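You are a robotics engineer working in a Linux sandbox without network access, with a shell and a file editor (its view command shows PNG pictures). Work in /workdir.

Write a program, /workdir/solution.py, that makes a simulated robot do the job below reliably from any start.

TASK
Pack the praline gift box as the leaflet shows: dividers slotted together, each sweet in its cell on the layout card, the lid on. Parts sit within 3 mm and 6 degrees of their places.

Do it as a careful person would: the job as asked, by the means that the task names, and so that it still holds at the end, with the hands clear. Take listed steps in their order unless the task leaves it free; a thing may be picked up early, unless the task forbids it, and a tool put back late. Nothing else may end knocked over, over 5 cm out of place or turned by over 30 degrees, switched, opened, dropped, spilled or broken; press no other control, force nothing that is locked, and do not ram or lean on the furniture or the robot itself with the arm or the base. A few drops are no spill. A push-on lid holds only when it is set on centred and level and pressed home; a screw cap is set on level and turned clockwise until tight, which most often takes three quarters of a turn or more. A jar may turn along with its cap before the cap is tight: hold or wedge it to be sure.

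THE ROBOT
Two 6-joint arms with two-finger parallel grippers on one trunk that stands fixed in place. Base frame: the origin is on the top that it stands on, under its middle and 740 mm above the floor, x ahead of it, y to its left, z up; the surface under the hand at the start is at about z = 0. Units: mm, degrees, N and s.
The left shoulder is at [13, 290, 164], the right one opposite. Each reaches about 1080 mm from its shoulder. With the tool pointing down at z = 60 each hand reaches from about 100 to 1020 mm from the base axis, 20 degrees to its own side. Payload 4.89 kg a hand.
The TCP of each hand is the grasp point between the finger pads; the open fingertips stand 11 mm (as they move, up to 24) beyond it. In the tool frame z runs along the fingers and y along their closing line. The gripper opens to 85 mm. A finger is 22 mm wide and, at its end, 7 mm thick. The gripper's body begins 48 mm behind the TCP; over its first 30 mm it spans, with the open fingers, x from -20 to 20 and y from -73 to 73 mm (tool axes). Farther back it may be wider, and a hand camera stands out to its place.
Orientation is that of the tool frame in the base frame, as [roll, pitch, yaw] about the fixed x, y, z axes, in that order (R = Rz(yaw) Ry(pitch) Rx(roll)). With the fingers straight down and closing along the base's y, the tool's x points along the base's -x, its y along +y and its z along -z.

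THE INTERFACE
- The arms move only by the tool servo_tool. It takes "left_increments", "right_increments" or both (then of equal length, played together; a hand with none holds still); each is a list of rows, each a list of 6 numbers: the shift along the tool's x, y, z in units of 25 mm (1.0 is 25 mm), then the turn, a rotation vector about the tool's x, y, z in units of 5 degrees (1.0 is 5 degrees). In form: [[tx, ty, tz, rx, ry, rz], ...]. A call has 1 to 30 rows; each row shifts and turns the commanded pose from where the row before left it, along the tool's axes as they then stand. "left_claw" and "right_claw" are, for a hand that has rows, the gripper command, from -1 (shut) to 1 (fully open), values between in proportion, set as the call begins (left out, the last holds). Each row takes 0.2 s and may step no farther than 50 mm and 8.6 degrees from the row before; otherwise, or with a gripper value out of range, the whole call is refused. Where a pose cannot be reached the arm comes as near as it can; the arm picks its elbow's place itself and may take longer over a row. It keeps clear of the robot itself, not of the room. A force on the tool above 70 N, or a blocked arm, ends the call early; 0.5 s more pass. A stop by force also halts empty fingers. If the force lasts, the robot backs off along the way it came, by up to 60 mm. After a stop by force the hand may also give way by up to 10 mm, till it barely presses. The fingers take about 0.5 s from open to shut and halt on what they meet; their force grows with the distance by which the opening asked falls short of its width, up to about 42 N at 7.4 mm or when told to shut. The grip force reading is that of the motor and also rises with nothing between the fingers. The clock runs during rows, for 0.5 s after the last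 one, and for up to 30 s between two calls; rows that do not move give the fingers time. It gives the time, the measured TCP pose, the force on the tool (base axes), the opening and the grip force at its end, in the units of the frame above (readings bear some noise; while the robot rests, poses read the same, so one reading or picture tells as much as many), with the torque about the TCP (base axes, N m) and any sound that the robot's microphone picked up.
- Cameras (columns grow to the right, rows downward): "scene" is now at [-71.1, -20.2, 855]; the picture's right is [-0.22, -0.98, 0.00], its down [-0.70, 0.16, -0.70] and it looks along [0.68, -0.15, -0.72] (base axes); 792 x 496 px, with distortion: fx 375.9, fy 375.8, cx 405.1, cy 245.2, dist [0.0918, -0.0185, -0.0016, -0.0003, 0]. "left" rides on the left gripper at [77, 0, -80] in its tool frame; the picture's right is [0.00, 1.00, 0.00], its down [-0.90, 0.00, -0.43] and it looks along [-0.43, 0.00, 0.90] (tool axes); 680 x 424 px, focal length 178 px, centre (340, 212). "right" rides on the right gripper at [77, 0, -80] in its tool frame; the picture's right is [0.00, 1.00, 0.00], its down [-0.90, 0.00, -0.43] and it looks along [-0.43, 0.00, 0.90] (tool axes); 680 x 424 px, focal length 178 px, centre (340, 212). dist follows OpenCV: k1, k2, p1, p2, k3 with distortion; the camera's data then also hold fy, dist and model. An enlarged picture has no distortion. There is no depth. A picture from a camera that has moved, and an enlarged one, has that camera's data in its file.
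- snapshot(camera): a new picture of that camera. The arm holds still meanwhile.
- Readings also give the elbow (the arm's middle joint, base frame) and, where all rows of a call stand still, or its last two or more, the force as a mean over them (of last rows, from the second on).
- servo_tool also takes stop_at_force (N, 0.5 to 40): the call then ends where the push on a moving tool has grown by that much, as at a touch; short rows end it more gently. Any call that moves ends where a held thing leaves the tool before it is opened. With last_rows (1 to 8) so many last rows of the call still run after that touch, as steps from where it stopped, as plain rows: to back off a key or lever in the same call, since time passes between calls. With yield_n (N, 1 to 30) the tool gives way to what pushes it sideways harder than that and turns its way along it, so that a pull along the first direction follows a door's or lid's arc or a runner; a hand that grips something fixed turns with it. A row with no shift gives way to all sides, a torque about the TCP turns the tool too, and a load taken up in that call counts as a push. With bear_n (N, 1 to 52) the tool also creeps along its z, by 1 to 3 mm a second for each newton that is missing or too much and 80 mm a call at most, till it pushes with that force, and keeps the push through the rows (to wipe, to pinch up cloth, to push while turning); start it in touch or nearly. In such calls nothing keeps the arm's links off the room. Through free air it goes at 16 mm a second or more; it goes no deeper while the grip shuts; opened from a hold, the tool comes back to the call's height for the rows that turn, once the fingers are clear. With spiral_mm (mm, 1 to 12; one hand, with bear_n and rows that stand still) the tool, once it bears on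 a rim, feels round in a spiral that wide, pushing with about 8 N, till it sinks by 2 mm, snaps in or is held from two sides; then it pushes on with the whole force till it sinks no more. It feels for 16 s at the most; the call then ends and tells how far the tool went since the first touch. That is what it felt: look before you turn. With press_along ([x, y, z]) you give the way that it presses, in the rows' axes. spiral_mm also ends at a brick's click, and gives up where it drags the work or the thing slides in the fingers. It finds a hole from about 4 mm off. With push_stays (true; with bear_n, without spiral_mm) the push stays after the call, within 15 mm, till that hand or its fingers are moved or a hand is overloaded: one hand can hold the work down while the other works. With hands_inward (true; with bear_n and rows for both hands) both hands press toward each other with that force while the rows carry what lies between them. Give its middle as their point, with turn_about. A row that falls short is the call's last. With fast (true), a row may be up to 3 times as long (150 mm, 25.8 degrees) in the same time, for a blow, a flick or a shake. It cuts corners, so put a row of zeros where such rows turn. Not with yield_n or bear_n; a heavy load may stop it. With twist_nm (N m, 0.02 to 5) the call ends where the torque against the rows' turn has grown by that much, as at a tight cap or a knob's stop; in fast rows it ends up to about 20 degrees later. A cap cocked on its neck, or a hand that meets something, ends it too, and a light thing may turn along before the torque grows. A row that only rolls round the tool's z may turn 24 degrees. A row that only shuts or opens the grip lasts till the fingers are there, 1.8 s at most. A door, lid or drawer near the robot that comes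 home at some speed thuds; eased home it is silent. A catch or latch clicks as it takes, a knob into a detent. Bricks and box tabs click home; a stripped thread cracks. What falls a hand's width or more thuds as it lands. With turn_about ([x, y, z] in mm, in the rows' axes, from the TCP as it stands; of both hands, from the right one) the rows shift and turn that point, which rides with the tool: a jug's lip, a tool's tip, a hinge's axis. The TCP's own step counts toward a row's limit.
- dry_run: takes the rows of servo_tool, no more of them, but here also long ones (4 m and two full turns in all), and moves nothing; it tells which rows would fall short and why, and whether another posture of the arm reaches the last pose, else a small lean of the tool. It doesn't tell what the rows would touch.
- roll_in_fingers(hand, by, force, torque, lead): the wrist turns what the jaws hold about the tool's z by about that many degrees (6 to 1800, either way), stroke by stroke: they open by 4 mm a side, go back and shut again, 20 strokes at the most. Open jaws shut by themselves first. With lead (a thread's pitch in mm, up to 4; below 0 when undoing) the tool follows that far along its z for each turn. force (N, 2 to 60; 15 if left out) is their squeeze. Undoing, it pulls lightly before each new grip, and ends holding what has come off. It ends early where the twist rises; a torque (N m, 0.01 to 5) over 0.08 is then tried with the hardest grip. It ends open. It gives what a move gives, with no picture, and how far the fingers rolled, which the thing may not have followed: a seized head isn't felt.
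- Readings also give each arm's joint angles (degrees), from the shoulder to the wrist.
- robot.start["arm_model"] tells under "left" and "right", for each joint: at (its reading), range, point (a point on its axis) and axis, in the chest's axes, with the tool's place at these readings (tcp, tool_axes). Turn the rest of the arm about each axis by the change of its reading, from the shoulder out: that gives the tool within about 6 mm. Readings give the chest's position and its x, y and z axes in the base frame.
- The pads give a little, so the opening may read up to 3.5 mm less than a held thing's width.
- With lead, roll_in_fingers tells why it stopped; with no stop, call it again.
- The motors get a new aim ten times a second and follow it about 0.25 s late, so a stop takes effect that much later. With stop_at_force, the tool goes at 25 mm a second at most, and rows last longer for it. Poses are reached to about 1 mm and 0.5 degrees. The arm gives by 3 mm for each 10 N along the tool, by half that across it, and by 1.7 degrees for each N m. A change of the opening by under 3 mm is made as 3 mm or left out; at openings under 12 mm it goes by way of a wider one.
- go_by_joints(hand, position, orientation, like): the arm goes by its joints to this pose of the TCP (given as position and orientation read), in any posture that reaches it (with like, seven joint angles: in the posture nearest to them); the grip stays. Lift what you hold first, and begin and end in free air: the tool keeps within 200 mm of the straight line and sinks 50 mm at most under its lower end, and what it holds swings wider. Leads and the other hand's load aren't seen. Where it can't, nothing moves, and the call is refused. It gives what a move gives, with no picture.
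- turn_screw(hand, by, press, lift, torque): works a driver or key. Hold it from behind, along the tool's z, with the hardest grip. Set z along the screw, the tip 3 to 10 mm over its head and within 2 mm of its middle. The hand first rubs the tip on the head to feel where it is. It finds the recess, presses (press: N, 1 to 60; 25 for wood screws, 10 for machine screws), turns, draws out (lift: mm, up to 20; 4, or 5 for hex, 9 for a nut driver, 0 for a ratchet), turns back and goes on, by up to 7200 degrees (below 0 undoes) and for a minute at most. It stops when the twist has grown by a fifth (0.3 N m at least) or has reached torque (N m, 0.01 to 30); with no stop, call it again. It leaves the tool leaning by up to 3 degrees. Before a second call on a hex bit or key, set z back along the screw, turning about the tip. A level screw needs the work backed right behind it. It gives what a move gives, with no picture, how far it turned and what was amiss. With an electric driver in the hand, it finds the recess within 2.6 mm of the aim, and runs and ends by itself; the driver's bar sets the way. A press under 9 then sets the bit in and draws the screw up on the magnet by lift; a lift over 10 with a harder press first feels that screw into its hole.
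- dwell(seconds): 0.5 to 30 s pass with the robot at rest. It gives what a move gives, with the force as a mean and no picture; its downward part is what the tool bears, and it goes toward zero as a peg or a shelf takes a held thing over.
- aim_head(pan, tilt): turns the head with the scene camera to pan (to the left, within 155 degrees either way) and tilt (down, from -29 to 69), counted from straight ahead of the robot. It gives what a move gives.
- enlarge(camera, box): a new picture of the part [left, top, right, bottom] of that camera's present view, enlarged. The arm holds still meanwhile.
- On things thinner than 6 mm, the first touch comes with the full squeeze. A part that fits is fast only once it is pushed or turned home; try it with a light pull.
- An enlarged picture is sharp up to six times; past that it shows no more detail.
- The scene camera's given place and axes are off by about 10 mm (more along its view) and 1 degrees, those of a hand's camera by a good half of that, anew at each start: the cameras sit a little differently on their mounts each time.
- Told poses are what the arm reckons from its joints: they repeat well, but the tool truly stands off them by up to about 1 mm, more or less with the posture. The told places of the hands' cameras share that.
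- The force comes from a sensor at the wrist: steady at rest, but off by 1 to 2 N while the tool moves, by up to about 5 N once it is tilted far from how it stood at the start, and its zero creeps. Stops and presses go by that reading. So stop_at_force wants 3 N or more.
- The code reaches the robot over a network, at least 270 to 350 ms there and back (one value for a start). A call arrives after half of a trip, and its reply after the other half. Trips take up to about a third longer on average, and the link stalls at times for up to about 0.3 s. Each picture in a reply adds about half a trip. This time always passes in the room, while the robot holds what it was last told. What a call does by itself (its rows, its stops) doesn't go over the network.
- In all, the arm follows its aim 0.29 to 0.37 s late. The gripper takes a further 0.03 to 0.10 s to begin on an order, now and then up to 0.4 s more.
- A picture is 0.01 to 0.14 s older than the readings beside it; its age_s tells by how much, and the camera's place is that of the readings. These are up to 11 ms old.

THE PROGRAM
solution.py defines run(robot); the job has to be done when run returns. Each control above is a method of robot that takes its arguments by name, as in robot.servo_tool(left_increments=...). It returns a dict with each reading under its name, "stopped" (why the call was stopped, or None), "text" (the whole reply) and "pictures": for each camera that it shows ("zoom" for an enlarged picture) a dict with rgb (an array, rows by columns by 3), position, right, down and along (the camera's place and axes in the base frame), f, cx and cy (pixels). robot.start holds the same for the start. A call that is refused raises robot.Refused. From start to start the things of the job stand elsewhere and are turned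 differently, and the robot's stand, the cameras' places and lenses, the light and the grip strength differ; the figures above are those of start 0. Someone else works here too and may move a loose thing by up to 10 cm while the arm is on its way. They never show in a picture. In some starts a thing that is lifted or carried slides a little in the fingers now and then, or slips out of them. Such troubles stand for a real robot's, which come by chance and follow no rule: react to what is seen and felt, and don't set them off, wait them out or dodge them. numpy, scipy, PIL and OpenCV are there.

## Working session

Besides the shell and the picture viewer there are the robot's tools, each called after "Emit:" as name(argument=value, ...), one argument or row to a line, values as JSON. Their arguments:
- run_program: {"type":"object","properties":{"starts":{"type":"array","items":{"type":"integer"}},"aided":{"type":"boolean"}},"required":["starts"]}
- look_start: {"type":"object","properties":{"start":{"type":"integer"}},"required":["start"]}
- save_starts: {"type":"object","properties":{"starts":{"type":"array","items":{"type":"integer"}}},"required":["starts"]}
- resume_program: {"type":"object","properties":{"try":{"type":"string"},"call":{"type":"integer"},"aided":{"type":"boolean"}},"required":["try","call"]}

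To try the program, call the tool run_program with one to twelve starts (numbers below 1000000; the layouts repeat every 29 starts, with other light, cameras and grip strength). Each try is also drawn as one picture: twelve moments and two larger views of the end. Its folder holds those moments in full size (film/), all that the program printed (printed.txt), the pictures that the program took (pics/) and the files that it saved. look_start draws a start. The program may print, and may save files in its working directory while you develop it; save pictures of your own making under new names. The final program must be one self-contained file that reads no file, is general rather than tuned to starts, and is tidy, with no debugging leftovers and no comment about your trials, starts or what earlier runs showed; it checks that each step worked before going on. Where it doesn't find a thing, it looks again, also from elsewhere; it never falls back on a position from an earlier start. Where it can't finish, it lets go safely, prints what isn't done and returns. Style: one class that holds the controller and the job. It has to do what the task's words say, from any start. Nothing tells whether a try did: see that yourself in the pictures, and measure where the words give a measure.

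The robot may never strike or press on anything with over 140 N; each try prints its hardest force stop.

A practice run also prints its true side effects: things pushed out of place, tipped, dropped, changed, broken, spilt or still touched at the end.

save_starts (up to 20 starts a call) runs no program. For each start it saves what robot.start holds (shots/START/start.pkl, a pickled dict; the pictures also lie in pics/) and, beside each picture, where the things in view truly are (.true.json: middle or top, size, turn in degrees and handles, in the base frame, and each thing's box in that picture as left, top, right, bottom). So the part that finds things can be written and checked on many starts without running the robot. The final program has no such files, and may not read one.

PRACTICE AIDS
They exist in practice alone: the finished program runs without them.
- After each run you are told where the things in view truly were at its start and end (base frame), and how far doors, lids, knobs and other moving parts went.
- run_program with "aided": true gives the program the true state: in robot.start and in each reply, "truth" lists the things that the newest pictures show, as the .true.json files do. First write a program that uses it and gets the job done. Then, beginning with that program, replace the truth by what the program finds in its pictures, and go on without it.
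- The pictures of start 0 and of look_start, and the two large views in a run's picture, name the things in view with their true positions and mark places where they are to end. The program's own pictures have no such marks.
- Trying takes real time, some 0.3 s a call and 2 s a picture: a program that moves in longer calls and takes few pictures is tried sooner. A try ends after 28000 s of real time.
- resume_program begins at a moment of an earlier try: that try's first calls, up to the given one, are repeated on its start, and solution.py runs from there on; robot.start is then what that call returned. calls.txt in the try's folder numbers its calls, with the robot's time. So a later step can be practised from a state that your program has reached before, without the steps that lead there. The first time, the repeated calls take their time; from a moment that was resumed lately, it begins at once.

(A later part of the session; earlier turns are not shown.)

```bash
cd /workdir && cat build.sh && wc -l src/* && cat src/a_geom.py
```

```text
#!/bin/bash
cd /workdir
cat src/a_geom.py src/b_vision.py src/c_models.py src/d_job.py > solution.py
[ "$1" = dev ] && cat src/z_dev.py >> solution.py
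[ -n "$2" ] && cat $2 >> solution.py
python3 -c "import ast;ast.parse(open('solution.py').read())" && wc -l solution.py
  172 src/a_geom.py
  295 src/b_vision.py
  142 src/c_models.py
  473 src/d_job.py
   91 src/z_dev.py
 1173 total
"""Packs the praline gift box: dividers, sweets and lid, by one arm and its hand camera.

Lengths are in mm, angles in degrees, forces in N. A pose is a 4 x 4 matrix in the base frame;
a thing's own frame lies in the middle of its foot, with x along its length.
"""
from itertools import product
from types import SimpleNamespace as Bag

import cv2
import numpy as np
from numpy.linalg import inv, norm
from scipy.optimize import linear_sum_assignment
from scipy.spatial import ConvexHull, KDTree
from scipy.spatial.transform import Rotation

# ---------------------------------------------------------------- geometry

UP = np.array([0., 0., 1.])


def turn(vector):
    return Rotation.from_rotvec(vector, degrees=True).as_matrix()


def frame(position=(0, 0, 0), rotation=np.eye(3)):
    pose = np.eye(4)
    pose[:3, :3], pose[:3, 3] = rotation, position
    return pose


def flat(x, y, z, yaw=0):
    return frame((x, y, z), turn([0, 0, yaw]))


def raised(pose, height):
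    return frame(height * UP) @ pose


def twist(six):
    """The pose made of a shift and a rotation vector."""
    return frame(six[:3], turn(six[3:]))


def offset(start, end):
    """Shift and rotation vector that lead from one pose to another, in the first one's axes."""
    step = inv(start) @ end
    return np.r_[step[:3, 3], Rotation.from_matrix(step[:3, :3]).as_rotvec(degrees=True)]


def apply(pose, points):
    return np.asarray(points, float) @ pose[:3, :3].T + pose[:3, 3]


def unit(vectors):
    return vectors / np.maximum(norm(vectors, axis=-1, keepdims=True), 1e-9)


def dot(a, b):
    return (a * b).sum(-1)


def wrap(angle, period=360):
    return (angle + period / 2) % period - period / 2


def bearing(vector):
    return np.degrees(np.arctan2(vector[1], vector[0]))


def yaw_of(pose):
    return bearing(pose[:, 0])


def level(pose):
    return flat(*pose[:3, 3], yaw_of(pose))


# ---------------------------------------------------------------- the arm

SIDES = {'left': -1, 'right': 1}
UPPER_ARM, FOREARM, WRIST_OFFSET, WRIST_LINK, TOOL_LENGTH = 425, 392, 134, 100, 242
FINGERTIP = 23.8        # how far the nearly shut fingers reach beyond the TCP
PAD_HALF_WIDTH = 11
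FULL_GAP = 85
POINT_DOWN = frame(rotation=np.diag([1., -1., -1.]))


def shoulder(hand):
    return np.array([60., -420. * SIDES[hand], 164.])


def hold(x, y, z, yaw, tilt=0):
    """The tool pose with its fingertips over (x, y) and their lowest edge at the height z."""
    tips = flat(x, y, z + PAD_HALF_WIDTH * abs(np.sin(np.radians(tilt))), yaw)
    return tips @ POINT_DOWN @ frame(rotation=turn([0, tilt, 0])) @ frame((0, 0, -FINGERTIP))


def posture(hand, poses):
    """Joint centres, heading and wrist roll of the arm, elbow up, for an array of tool poses."""
    base, tool = shoulder(hand), poses[:, :3, 2]
    flange = poses[:, :3, 3] - TOOL_LENGTH * tool
    x, y = (flange - base)[:, :2].T
    radius = np.hypot(x, y)
    heading = np.arctan2(y, x) - SIDES[hand] * np.arcsin(np.minimum(WRIST_OFFSET / radius, 1))
    ahead = np.c_[np.cos(heading), np.sin(heading), 0 * heading]
    across = np.cross(UP, ahead)
    link = unit(np.cross(tool, across))
    wrist = flange - WRIST_LINK * link
    far, high = dot(wrist - base, ahead), wrist[:, 2] - base[2]
    span = np.hypot(far, high)
    bend = (UPPER_ARM ** 2 + span ** 2 - FOREARM ** 2) / (2 * UPPER_ARM * span)
    pitch = (np.arctan2(high, far) + np.arccos(bend.clip(-1, 1)))[:, None]
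    back = -poses[:, :3, 0]
    roll = np.degrees(np.arctan2(dot(np.cross(link, back), tool), dot(link, back)))
    slack = np.min([UPPER_ARM + FOREARM - 8 - span, radius - WRIST_OFFSET - 40,
                    3 * (170 - abs(roll))], axis=0)
    return Bag(base=base + 0 * wrist, elbow=base + UPPER_ARM * (np.cos(pitch) * ahead + np.sin(pitch) * UP),
               wrist=wrist, flange=flange, link=link, inward=SIDES[hand] * across,
               heading=np.degrees(heading), roll=roll, slack=slack)


def clearance(hand, poses, obstacles):
    """For each tool pose, the room that the arm keeps from its limits, the table and the obstacle points."""
    poses = np.array(poses)
    arm = posture(hand, poses)
    inward, forearm_end = arm.inward, arm.wrist - WRIST_OFFSET * arm.inward

    def tool(x, y, z):
        return poses[:, :3] @ np.array([x, y, z, 1.])

    capsules = [(arm.base + k * inward, arm.elbow + k * inward, 58, 58) for k in (85, 175)]
    capsules += [(arm.elbow + k * inward, forearm_end + k * inward, 56, 42) for k in (-15, 50)]
    capsules += [(forearm_end - 20 * inward, arm.wrist, 47, 47),
                 (arm.wrist - 20 * arm.link, arm.flange, 47, 47),
                 (tool(0, 0, -TOOL_LENGTH - 20), tool(0, 0, -105), 47, 42),
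                 (tool(0, -52, -45), tool(0, 52, -45), 24, 24),
                 (tool(30, 0, -100), tool(75, 0, -90), 24, 24)]
    room = arm.slack
    for start, end, first, last in capsules:
        room = np.min([room, start[:, 2] - first - 10, end[:, 2] - last - 10], axis=0)
        if len(obstacles):
            axis, away = (end - start)[:, None], obstacles - start[:, None]
            share = (dot(away, axis) / dot(axis, axis)).clip(0, 1)
            distance = norm(away - share[..., None] * axis, axis=2) - first - share * (last - first)
            room = np.minimum(room, distance.min(1))
    return room


def finger_room(pose, gap, obstacles):
    """The room that the fingers keep from the obstacle points."""
    x, y, z = apply(inv(pose), obstacles).T
    thickness = np.where(z > FINGERTIP - 7, 7, 13)
    outside = np.c_[abs(x) - PAD_HALF_WIDTH, abs(y) - gap / 2 - thickness, z - FINGERTIP]
    return norm(outside.clip(0), axis=1).min(initial=99)


def sweep(hand, start, end, pace):
    """Tool poses along the straight way, turning the way round that the wrist allows."""
    leans, yaws = [], []
    for pose in (start, end):
        lean = unit(np.cross(-UP, pose[:3, 2])) * np.degrees(np.arccos(min(-pose[2, 2], 1)))
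        leans.append(lean)
        yaws.append(yaw_of(turn(-lean) @ pose[:3, :3]))
    arm = posture(hand, np.array([start, end]))
    rough = wrap(arm.heading[1] - arm.heading[0]) - (arm.roll[1] - arm.roll[0])
    spin, tip = rough + wrap(yaws[1] - yaws[0] - rough), leans[1] - leans[0]
    shift = end[:3, 3] - start[:3, 3]
    count = int(np.ceil(max(norm(shift) / pace, (abs(spin) + norm(tip)) / 8, 1) - 1e-6))
    return [frame(start[:3, 3] + k * shift, turn(leans[0] + k * tip)) @ flat(0, 0, 0, yaws[0] + k * spin) @ POINT_DOWN
            for k in np.arange(1, count + 1) / count]
```

```bash
cd /workdir && cat src/b_vision.py
```

```text
# ---------------------------------------------------------------- shapes

UNKNOWN = (np.nan,) * 3     # the colour of a part that only hides others


def solid(points, colour):
    """A convex part: its face planes, and its edges with the two faces that meet there."""
    hull = ConvexHull(points)
    planes, face = np.unique(hull.equations.round(5), axis=0, return_inverse=True)
    edges, sides = [], []
    for i, (corners, neighbours) in enumerate(zip(hull.simplices, hull.neighbors)):
        for k, j in enumerate(neighbours):
            if i < j and planes[face[i], :3] @ planes[face[j], :3] < 0.9999:
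                edges.append(hull.points[np.delete(corners, k)])
                sides.append((face[i], face[j]))
    return Bag(points=hull.points, planes=planes, edges=np.array(edges), sides=np.array(sides), colour=colour)


def block(xs, ys, zs, colour):
    return solid(list(product(xs, ys, zs)), colour)


def slab(length, width, top, colour, bottom=0):
    return block((-length / 2, length / 2), (-width / 2, width / 2), (bottom, top), colour)


def lathe(profile, colour, sides=24):
    """A part that is turned round z from (radius, height) pairs."""
    angles = np.arange(sides) * 2 * np.pi / sides
    return solid([(r * np.cos(a), r * np.sin(a), z) for r, z in profile for a in angles], colour)


def moved(pose, parts):
    return [solid(apply(pose, part.points), part.colour) for part in parts]


def cast(eye, rays, bodies, ground):
    """Depth and shaded colour of what each ray meets among the bodies, which are (parts, pose) pairs."""
    depth, colour = np.full(len(rays), np.inf), np.tile(np.array(ground, float), (len(rays), 1))
    for parts, pose in bodies:
        origin, directions = apply(inv(pose), eye), rays @ pose[:3, :3]
        for part in parts:
            rate = directions @ part.planes[:, :3].T
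            rate[abs(rate) < 1e-9] = 1e-9
            crossing = -(part.planes[:, :3] @ origin + part.planes[:, 3]) / rate
            entry = np.where(rate < 0, crossing, -np.inf)
            near = entry.max(1)
            hit = (near > 0) & (near < depth) & (near < np.where(rate > 0, crossing, np.inf).min(1))
            light = 0.62 + 0.38 * part.planes[entry[hit].argmax(1), :3] @ pose[2, :3]
            depth[hit], colour[hit] = near[hit], np.outer(light, part.colour)
    return depth, colour


def skin(parts, ground, margin, count=6000):
    """Points and colours that a thing and the ground round it show from above."""
    corners = np.vstack([part.points for part in parts])
    spots = np.random.default_rng(0).uniform(corners.min(0) - margin, corners.max(0) + margin, (count, 3))
    eye = 1e5 * UP
    rays = spots * [1, 1, 0] - eye
    depth, colours = cast(eye, rays, [(parts, np.eye(4))], ground)
    return eye + rays * np.minimum(depth, 1)[:, None], colours


# ---------------------------------------------------------------- pictures

def tones(rgb):
    """Brightness and two colour ratios; edges are measured in these."""
    r, g, b = np.moveaxis(np.asarray(rgb, np.float32), -1, 0)
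    grey = (r + g + b) / 3
    return np.stack([grey, 0.6 * (r - g) / (grey + 0.06), 0.6 * ((r + g) / 2 - b) / (grey + 0.06)], -1)


def shades(rgb):
    """Logarithmic brightness and colour, whose differences don't change with exposure or colour cast."""
    r, g, b = np.moveaxis(np.log(np.asarray(rgb, np.float32) + 0.07), -1, 0)
    return np.stack([(r + g + b) / 3, 1.5 * (r - g), 1.3 * ((r + g) / 2 - b)], -1)


def view_of(picture, mount=np.eye(4), fingers=()):
    axes = Rotation.from_matrix(np.c_[picture['right'], picture['down'], picture['along']])
    told = frame(picture['position'], axes.as_matrix())
    rgb = cv2.GaussianBlur(picture['rgb'].astype(np.float32), (0, 0), 0.7)
    return Bag(told=told, pose=told @ mount, fingers=list(fingers), size=np.array(rgb.shape[1::-1]),
               tones=tones(rgb / np.percentile(rgb.mean(-1), 85)), shades=shades(rgb / 255),
               focal=np.array([picture['f'], picture.get('fy', picture['f'])]),
               centre=np.array([picture['cx'], picture['cy']]) - 0.5, distortion=picture.get('dist'))


def project(view, points, pose=None):
    local = apply(inv(view.pose if pose is None else pose), points)
    x, y = np.moveaxis(local[..., :2] / np.maximum(local[..., 2:], 1e-3), -1, 0)
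    if view.distortion is not None:
        k1, k2, p1, p2, k3 = view.distortion
        r = np.minimum(x * x + y * y, 3)
        gain = 1 + r * (k1 + r * (k2 + r * k3))
        x, y = x * gain + 2 * p1 * x * y + p2 * (r + 2 * x * x), y * gain + 2 * p2 * x * y + p1 * (r + 2 * y * y)
    return np.stack([x, y], -1) * view.focal + view.centre


def inside(view, pixels):
    return ((pixels > 2) & (pixels < view.size - 3)).all(-1)


def sample(image, pixels):
    """The image's values at a two-dimensional array of pixels."""
    return cv2.remap(image, pixels.astype(np.float32), None, cv2.INTER_LINEAR, borderMode=cv2.BORDER_REPLICATE)


# ---------------------------------------------------------------- finding a thing by its colours

def marks_of(parts, ground, margin, count=140):
    """Points of every colour that a thing and the ground round it show from above; rare colours get a fair share."""
    points, colours = skin(parts, ground, margin)
    _, hues, areas = np.unique(unit(colours).round(3), axis=0, return_inverse=True, return_counts=True)
    shares = (count * areas ** 0.4 / (areas ** 0.4).sum()).astype(int)
    return np.vstack([points[hues.ravel() == hue][:share] for hue, share in enumerate(shares)])


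def expected_shades(thing, pose, eye):
    """What the eye should see at the thing's marks, blurred by the step of the search."""
    jitter = np.array(list(product((-0.7, 0, 0.7), (-0.7, 0, 0.7), (0,)))) * thing.step
    rays = apply(pose, thing.marks + jitter[:, None]).reshape(-1, 3) - eye
    return shades(cast(eye, rays, [(thing.looks, pose)], thing.ground)[1]).reshape(len(jitter), -1, 3).mean(0)


def blurred_shades(view, thing, point):
    pixels_per_step = thing.step * view.focal[0] / norm(point - view.pose[:3, 3])
    return cv2.GaussianBlur(view.shades, (0, 0), 0.5 * pixels_per_step)


def scan(view, thing, centre, reach, yaws):
    """How well the thing's look from above agrees with the view, for each yaw and each place of a grid."""
    step, image = thing.step, blurred_shades(view, thing, centre)
    half, border = int(np.ceil(reach / step)), int(norm(thing.marks[:, :2], axis=1).max() / step) + 1
    axis = np.arange(-half - border, half + border + 1) * step
    grid = centre + np.stack(np.meshgrid(axis, axis, 0, indexing='ij'), -1)[:, :, 0]
    heights, backdrop, layers = np.round(thing.marks[:, 2] / step) * step, np.median(image, axis=(0, 1)), {}
    for height in set(heights):
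        pixels = project(view, grid + height * UP)
        layer = (sample(image, pixels) - backdrop) * inside(view, pixels)[..., None]
        layers[height] = np.stack([*np.moveaxis(layer, -1, 0), dot(layer, layer)])
    expected, span, scores = expected_shades(thing, np.eye(4), 1e5 * UP), 2 * half + 1, []
    expected -= expected.mean(0)
    for yaw in yaws:
        cells = np.round(apply(flat(0, 0, 0, yaw), thing.marks)[:, :2] / step).astype(int) + border
        sums, agreed = np.zeros((4, span, span), np.float32), np.zeros((3, span, span), np.float32)
        for (i, j), height, shade in zip(cells, heights, expected):
            seen = layers[height][:, i:i + span, j:j + span]
            sums += seen
            agreed += seen[:3] * shade[:, None, None]
        spread = sums[3] - (sums[:3] ** 2).sum(0) / len(cells)
        scores.append(2 * agreed.sum(0) / (spread + (expected ** 2).sum()))
    return np.array(scores), grid[border:-border, border:-border]


def compare(view, thing, pose, others=()):
    """The pose near the given one at which the thing looks most like the view, and that likeness, up to 1."""
    eye, lifted = view.pose[:3, 3], apply(pose, thing.marks) + 4 * UP
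    shown = (cast(eye, lifted - eye, [*others, *view.fingers], UNKNOWN)[0] > 1) & inside(view, project(view, lifted))
    if shown.mean() < 0.3:
        return Bag(pose=pose, likeness=0)
    image = blurred_shades(view, thing, pose[:3, 3])
    for size in (1, 0.5, 0.25):
        expected = expected_shades(thing, pose, eye)[shown]
        shifts = np.linspace(-2, 2, 5) * size * thing.step
        yaws = np.degrees(shifts / thing.radius) if thing.period > 1 else [0]
        poses = [pose @ flat(x, y, 0, yaw) for x, y, yaw in product(shifts, shifts, yaws)]
        seen = sample(image, project(view, np.array([apply(near, thing.marks[shown]) for near in poses])))
        seen, expected = seen - seen.mean(1, keepdims=True), expected - expected.mean(0)
        scores = 2 * (seen * expected).sum((1, 2)) / (seen ** 2 + expected ** 2 + 1e-4).sum((1, 2))
        pose = poses[scores.argmax()]
    return Bag(pose=pose, likeness=scores.max() * min(1, 0.35 + shown.mean()))


def search(view, thing, centre, reach, taken=(), others=(), count=8):
    """The thing's likeliest pose within reach of the centre, away from the points that other things take."""
    stride = np.degrees(2 * thing.step / thing.radius)
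    yaws = np.linspace(0, thing.period, int(np.ceil(thing.period / stride)), endpoint=False)
    scores, grid = scan(view, thing, centre, reach, yaws)
    if len(taken):
        scores[:, KDTree(taken[:, :2]).query(grid[..., :2])[0] < 10] = -1
    found = []
    while len(found) < 8 * count and sum(candidate.likeness > 0 for candidate in found) < count:
        k, i, j = np.unravel_index(scores.argmax(), scores.shape)
        found.append(compare(view, thing, flat(*grid[i, j], yaws[k]), others))
        alike = (abs(wrap(yaws - yaws[k], thing.period)) < 3 * stride) | (found[-1].likeness == 0)
        scores[alike[:, None, None] & (norm(grid - grid[i, j], axis=2) < 5 * thing.step)] = -1
    return max(found, key=lambda candidate: candidate.likeness)


# ---------------------------------------------------------------- measuring a thing by its edges

def outline(view, parts, pose, others, ground, spacing=2.):
    """Points on the edges that a thing should show in the view, with the change of tone across each."""
    eye = view.pose[:3, 3]
    local_eye, points, directions = apply(inv(pose), eye), [], []
    for part in parts:
        facing = (part.planes[:, :3] @ local_eye + part.planes[:, 3] > 0)[part.sides]
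        normals = part.planes[part.sides, :3]
        crease = facing.all(1) & (dot(normals[:, 0], normals[:, 1]) < 0.75)
        for start, end in part.edges[(facing[:, 0] != facing[:, 1]) | crease]:
            count = int(np.clip(round(norm(end - start) / spacing), 3 if len(part.edges) <= 12 else 1, 40))
            points.append(start + (np.arange(count)[:, None] + 0.5) / count * (end - start))
            directions.append(np.tile(unit(end - start), (count, 1)))
    points, directions = np.vstack(points), np.vstack(directions) @ pose[:3, :3].T
    world = apply(pose, points)
    aside = 0.25 * unit(np.cross(world - eye, directions))
    bodies = [(parts, pose), *others, *view.fingers]
    (depth_a, colour_a), (depth_b, colour_b) = (cast(eye, world + s * aside - eye, bodies, ground) for s in (1, -1))
    pixels = project(view, world)
    along = project(view, world + 0.1 * directions) - pixels
    normal = unit(along[:, ::-1] * [1, -1])
    across = dot(project(view, world + aside) - pixels, normal)
    contrast = tones(colour_a) - tones(colour_b)
    in_sight = (1 - np.maximum(depth_a, depth_b)) * norm(world - eye, axis=1) < 1
    keep = inside(view, pixels) & in_sight & (norm(contrast, axis=1) > 0.08) & (norm(along, axis=1) > 0.1 * abs(across))
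    return Bag(view=view, points=points[keep], pixels=pixels[keep], contrast=unit(contrast[keep]),
               normal=(normal * np.sign(across)[:, None])[keep], scale=abs(across[keep]) / 0.25)


def responses(edges, reach, steps):
    """Pixel offsets across each edge point, and how strongly the expected change of tone shows there."""
    offsets = np.linspace(-reach, reach, steps) * edges.scale[:, None]
    normal = edges.normal[:, None]
    pixels = edges.pixels[:, None] + offsets[..., None] * normal
    across = normal * np.maximum(0.8, offsets[:, 1] - offsets[:, 0])[:, None, None]
    along = normal[..., ::-1] * [1, -1] * np.minimum(0.5 * edges.scale, 2.5)[:, None, None]
    change = sum(s * sample(edges.view.tones, pixels + k * along + s * across) for k in (-1, 0, 1) for s in (1, -1))
    return offsets, dot(change / 3, edges.contrast[:, None]) * inside(edges.view, pixels)


def match(edges, reach):
    """Notes for each edge point where the picture shows it, and how clearly."""
    offsets, response = responses(edges, reach + 0.3, 41)
    middle = response[:, 1:-1]
    peaks = middle * ((middle >= response[:, :-2]) & (middle > response[:, 2:]))
    nearness = np.exp(-0.5 * (offsets[:, 1:-1] / edges.scale[:, None] / reach) ** 2)
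    rows, best = np.arange(len(peaks)), (peaks * nearness).argmax(1)
    a, b, c = (response[rows, best + k] for k in range(3))
    fraction = np.clip((a - c) / np.minimum(2 * (a - 2 * b + c), -1e-6), -0.5, 0.5)
    shift = offsets[rows, best + 1] + fraction * (offsets[:, 1] - offsets[:, 0])
    edges.found = edges.pixels + shift[:, None] * edges.normal
    edges.weight = np.clip((peaks[rows, best] - 0.015) / 0.06, 0, 1)
    return edges


def misfit(edges, pose, camera=None):
    """By how many mm the thing's edges at this pose miss those that were matched."""
    return dot(project(edges.view, apply(pose, edges.points), camera) - edges.found, edges.normal) / edges.scale


def vote(edges, pose, moves, spans, grain=0.8):
    """The pose, within the spans of the given moves, at which most edge points meet an edge of the picture."""
    edges.found = edges.pixels
    slopes = np.stack([misfit(edges, pose @ twist(0.01 * move)) / 0.01 for move in moves], 1)
    strides = grain / np.maximum(np.percentile(abs(slopes), 90, axis=0), 0.05)
    axes = [np.linspace(-span, span, 2 * int(np.ceil(span / stride)) + 1) for span, stride in zip(spans, strides)]
    grid = np.stack(np.meshgrid(*axes), -1).reshape(-1, len(axes)).astype(np.float32)
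    reach = (abs(slopes) @ spans).max() + grain
    steps = 2 * int(2 * reach / grain) + 1
    support = cv2.dilate(np.tanh(responses(edges, reach, steps)[1] / 0.12).astype(np.float32), np.ones((1, 2)))
    score = np.zeros(len(grid), np.float32)
    for slope, row in zip((slopes * (steps - 1) / 2 / reach).astype(np.float32), support):
        score += row[(grid @ slope + (steps + 1) / 2).astype(np.int32).clip(0, steps - 1)]
    return pose @ twist(grid[score.argmax()] @ moves)


def solve(residuals, weights, count, scale, rounds=4):
    """Least squares in which residuals far beyond the scale count for little."""
    x = np.zeros(count)
    for _ in range(rounds):
        r = residuals(x)
        slopes = np.stack([(residuals(x + 0.01 * e) - r) / 0.01 for e in np.eye(count)], 1)
        w = weights / (1 + (r / scale) ** 2) ** 2
        x -= np.linalg.solve(slopes.T @ (slopes * w[:, None]) + 0.01 * np.eye(count), slopes.T @ (w * r) + 0.01 * x)
    return x


def fit(views, parts, pose, moves, spans, others, ground):
    """Fits a thing's edges to the views by the given moves; support is the least share of them that a view shows."""
    if spans:
        edges = outline(views[0], parts, pose, others, ground, 3.)
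        if len(edges.points) > 8:
            pose = vote(edges, pose, moves[:len(spans)], np.array(spans, float))
    for reach in (1.2, 0.8, 0.5):
        outlines = [outline(view, parts, pose, others, ground) for view in views]
        if min(len(edges.points) for edges in outlines) < 8:
            return Bag(pose=pose, support=0, outlines=[])
        weights = np.concatenate([match(edges, reach).weight for edges in outlines])
        pose = pose @ twist(solve(lambda x: np.concatenate([misfit(e, pose @ twist(x @ moves)) for e in outlines]),
                                  weights, len(moves), 0.7 * reach) @ moves)
    support = min(np.mean((e.weight > 0.3) & (abs(misfit(e, pose)) < 0.3 + 0.3 / e.scale)) for e in outlines)
    return Bag(pose=pose, support=support, outlines=outlines)
```

```bash
cd /workdir && cat src/c_models.py
```

```text
# ---------------------------------------------------------------- the things of the job

MARBLE, PAPER, CREAM, SHADED = (.8, .79, .78), (.8, .8, .84), (1, .97, .89), (.75, .72, .64)
TAN, ORANGE, GOLD, FOIL = (.85, .75, .57), (.87, .48, .27), (.9, .73, .33), (.62, .44, .08)
WINE, SLATE, BROWN, DARK = (.42, .22, .31), (.29, .3, .32), (.48, .28, .19), (.2, .14, .13)
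PINK, GREEN, BLUE = (.85, .4, .56), (.45, .64, .27), (.3, .39, .76)

MAT_TOP, BOARD_TOP, RACK_SLOT, RACK_TOP = 2, 3, 5, 11   # over the table
FLOOR, DIVIDER_TOP = 4, 24                              # over the box's foot
GUIDES, CROSSINGS = (18, -24), (-21, 21)                # where long and short dividers stand in the box
SHORT_MIDDLE, BAR_ROW = 13.5, -43.6
CELLS = [(x, y) for y in (39, -3) for x in (-42, 0, 42)]
SHEET = frame(rotation=turn([60, 0, 0]))                # the leaflet and the card lean back
DISCS = [(x, y, 1) for y in (148, 87) for x in (-66.7, 0, 66.7)]
LAYOUT = {'dark praline': DARK, 'white praline': CREAM, 'raspberry praline': PINK,
          'pistachio praline': GREEN, 'foiled praline': GOLD, 'blueberry praline': BLUE}
DOME = [(12.3, 0), (13.5, 8), (13.4, 12), (12.5, 16), (10.5, 20), (7, 23), (2.5, 25)]


class Thing(Bag):
    __eq__ = object.__eq__


def thing_of(name, parts, ground, period, step, foot=0, margin=6, trim=(), sure=0.72, key=None, **more):
    """A thing not yet found, which looks alike every period degrees and is searched for on a grid of this step.

    The edges of its parts are measured; its trim has no sharp shape and only helps to recognise it.
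    """
    looks = [*parts, *trim]
    rims = [np.linspace(start, end, int(norm(end - start) / 10) + 2)
            for part in looks for start, end in part.edges if norm(end - start) > 15]
    body = np.vstack([*rims, skin(looks, ground, 0, 120)[0]])
    return Thing(name=name, parts=parts, looks=looks, sure=sure, key=key, ground=ground, period=period, step=step, foot=foot, pose=None,
               body=body, marks=marks_of(looks, ground, margin), radius=norm(body[:, :2], axis=1).max(),
               height=body[:, 2].max(), **more)


def rounded(length, width, top, radius, colour):
    corners = [(sx * (length / 2 - radius + radius * inset * np.cos(a)),
                sy * (width / 2 - radius + radius * inset * np.sin(a)), z)
               for sx, sy, a in product((-1, 1), (-1, 1), np.radians([0, 45, 90]))
               for inset, z in ((1, 0), (1, top - radius), (0.7, top - 0.3 * radius), (0.1, top))]
    return solid(corners, colour)


def bead(top, colour):
    return lathe([(4.5, top - 3), (4.2, top - 1.6), (2.5, top - 0.3)], colour, 10)


def the_mat():
    parts = [slab(225, 200, MAT_TOP - 0.1, ORANGE), slab(205, 180, MAT_TOP, TAN)]
    return thing_of('mat', parts, MARBLE, 180, 5, margin=12, sure=0.5)


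def the_box():
    parts = [slab(138, 132, FLOOR - 0.1, WINE), slab(127, 121, FLOOR, SHADED, 2)]
    guides = []
    for side in (-1, 1):
        parts += [block((-65, 65), (59 * side, 62 * side), (2, 18), CREAM),
                  block((62 * side, 65 * side), (-60, 60), (2, 18), CREAM)]
        guides += [block((58 * side, 63 * side), (y + 1.4 * k, y + 4.4 * k), (2, 17), GOLD)
                   for y in GUIDES for k in (-1, 1)]
    rim = [slab(146, 140, 0.5, (.6, .52, .4)), slab(96, 90, FLOOR + 0.1, CREAM)]
    return thing_of('box', parts + guides, TAN, 180, 3, MAT_TOP, 10, rim, sure=0.5, key=guides)


def the_rack():
    return thing_of('rack', [slab(150, 180, RACK_TOP, SLATE)], MARBLE, 180, 5, margin=12)


def divider(long, place):
    """Long dividers have their notches up, short ones down and towards one end."""
    half, notches = (61.5, CROSSINGS) if long else (45, [y - SHORT_MIDDLE for y in GUIDES[::-1]])
    spine, teeth = ((0, 10), (9, 20)) if long else ((10, 20), (0, 11))
    ends = [-half, *(x + k * 1.35 for x in notches for k in (-1, 1)), half]
    parts = [block((-half, half), (-1, 1), spine, GOLD)]
    parts += [block(ends[k:k + 2], (-1, 1), teeth, GOLD) for k in (0, 2, 4)]
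    holes = [block((x - 1.35, x + 1.35), (-1.1, 1.1), (6, 10), DARK) for x in notches]
    grips = [0] if long else [np.mean(notches), np.mean(notches) + 42]
    return thing_of(('long' if long else 'short') + ' divider', parts, SLATE, 180, 1.5, RACK_SLOT, 5, sure=0.65,
                    place=place, symmetry=180 if long else 360, key=None if long else holes, width=2, soft=False,
                    grips=[(x, 10, yaw) for x in grips for yaw in (0, 180)])


def sweet(name, parts, symmetry, width, grip_height, grip_yaws=range(0, 360, 30), trim=()):
    """A sweet; a round one has no symmetry angle."""
    return thing_of(name, parts, TAN, symmetry or 1, 2, BOARD_TOP, 8, trim, sure=0.62, place=None, symmetry=symmetry, width=width,
                    soft=True, grips=[(0, grip_height, yaw) for yaw in grip_yaws])


def the_pralines():
    return [sweet('raspberry praline', [lathe(DOME, PINK)], None, 27, 12),
            sweet('pistachio praline', [lathe([(13.5, 0), (13.5, 20.5), (11.5, 23)], GREEN)], None, 27, 15),
            sweet('blueberry praline', [lathe([(13.5, 0), (13.5, 20), (11.5, 22)], BLUE, 8), bead(24, CREAM)],
                  45, 25, 15, np.arange(22.5, 360, 45)),
            sweet('dark praline', [lathe(DOME, DARK)], None, 27, 12),
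            sweet('foiled praline', [lathe(DOME, FOIL)], None, 27, 11),
            sweet('white praline', [rounded(23, 23, 22, 2.5, CREAM), bead(24, DARK)], 90, 23, 14, range(0, 360, 90))]


def the_bar():
    stripes = [part for x in range(-40, 41, 10)
               for part in moved(flat(x, 0, 0, -22), [slab(1.5, 17, 24, CREAM, 22)])]
    return sweet('marzipan bar', [rounded(100, 20, 23, 2.5, BROWN)], 180, 20, 15, (0, 180), stripes)


def the_lid():
    parts = [slab(136.7, 130.7, 33, WINE), slab(137, 16, 33.15, GOLD), slab(16, 131, 33.15, GOLD)]
    bow = [rounded(68, 19, 50, 4, (.8, .64, .27))]
    return thing_of('lid', parts, MARBLE, 180, 4, margin=12, trim=bow, place=flat(0, 0, FLOOR), symmetry=180,
                    width=20, soft=False, grips=[(x, 38, yaw) for x in (0, -18, 18) for yaw in (0, 180)])


def sheet(name, width, height, prints):
    """A leaning sheet with its frame in the middle of its lower edge, and dark patches printed on it."""
    parts = [block((-width / 2, width / 2), (0, height), (-2, 0), PAPER)]
    parts += [block((x - a, x + a), (y - b, y + b), (0, 0.1 + 0.01 * k), colour)
              for k, (x, y, a, b, colour) in enumerate(prints)]
    return thing_of(name, moved(SHEET, parts), MARBLE, 360, 6, margin=0, sure=0.65)


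def the_leaflet():
    lids = [(136, 46, 34, 34, WINE), (0, 52, 34, 31, WINE), (-134, 42, 22, 20, WINE), (130, 128, 22, 6, DARK)]
    ribbons = [(136, 46, 34, 4, GOLD), (136, 46, 4, 34, GOLD), (0, 56, 34, 4, GOLD), (0, 52, 4, 31, GOLD)]
    return sheet('leaflet', 420, 306, lids + ribbons)


def the_card():
    discs = [(x, y, 16, 16, colour) for (x, y, _), colour in zip(DISCS, LAYOUT.values())]
    return sheet('layout card', 220, 206, [(0, 30, 80, 13, BROWN), (0, 188, 95, 6, (.5, .5, .53)), *discs])


def gripper(gap):
    """What the fingers hide from the hand camera at this opening, in the tool frame."""
    tip, parts = FINGERTIP - 13 * (max(gap - 20, 0) / 65) ** 2, []
    for side in (-1, 1):
        pad, knuckle = side * (gap / 2 + np.array([-0.5, 9])), side * (gap / 2 + np.array([0, 17]))
        parts += [block((-12, 12), pad, (tip - 40, tip + 1), UNKNOWN),
                  solid([*product((-15, 15), knuckle, [tip - 8]), *product((-22, 22), (0, 75 * side), [-60])], UNKNOWN)]
    return parts
```

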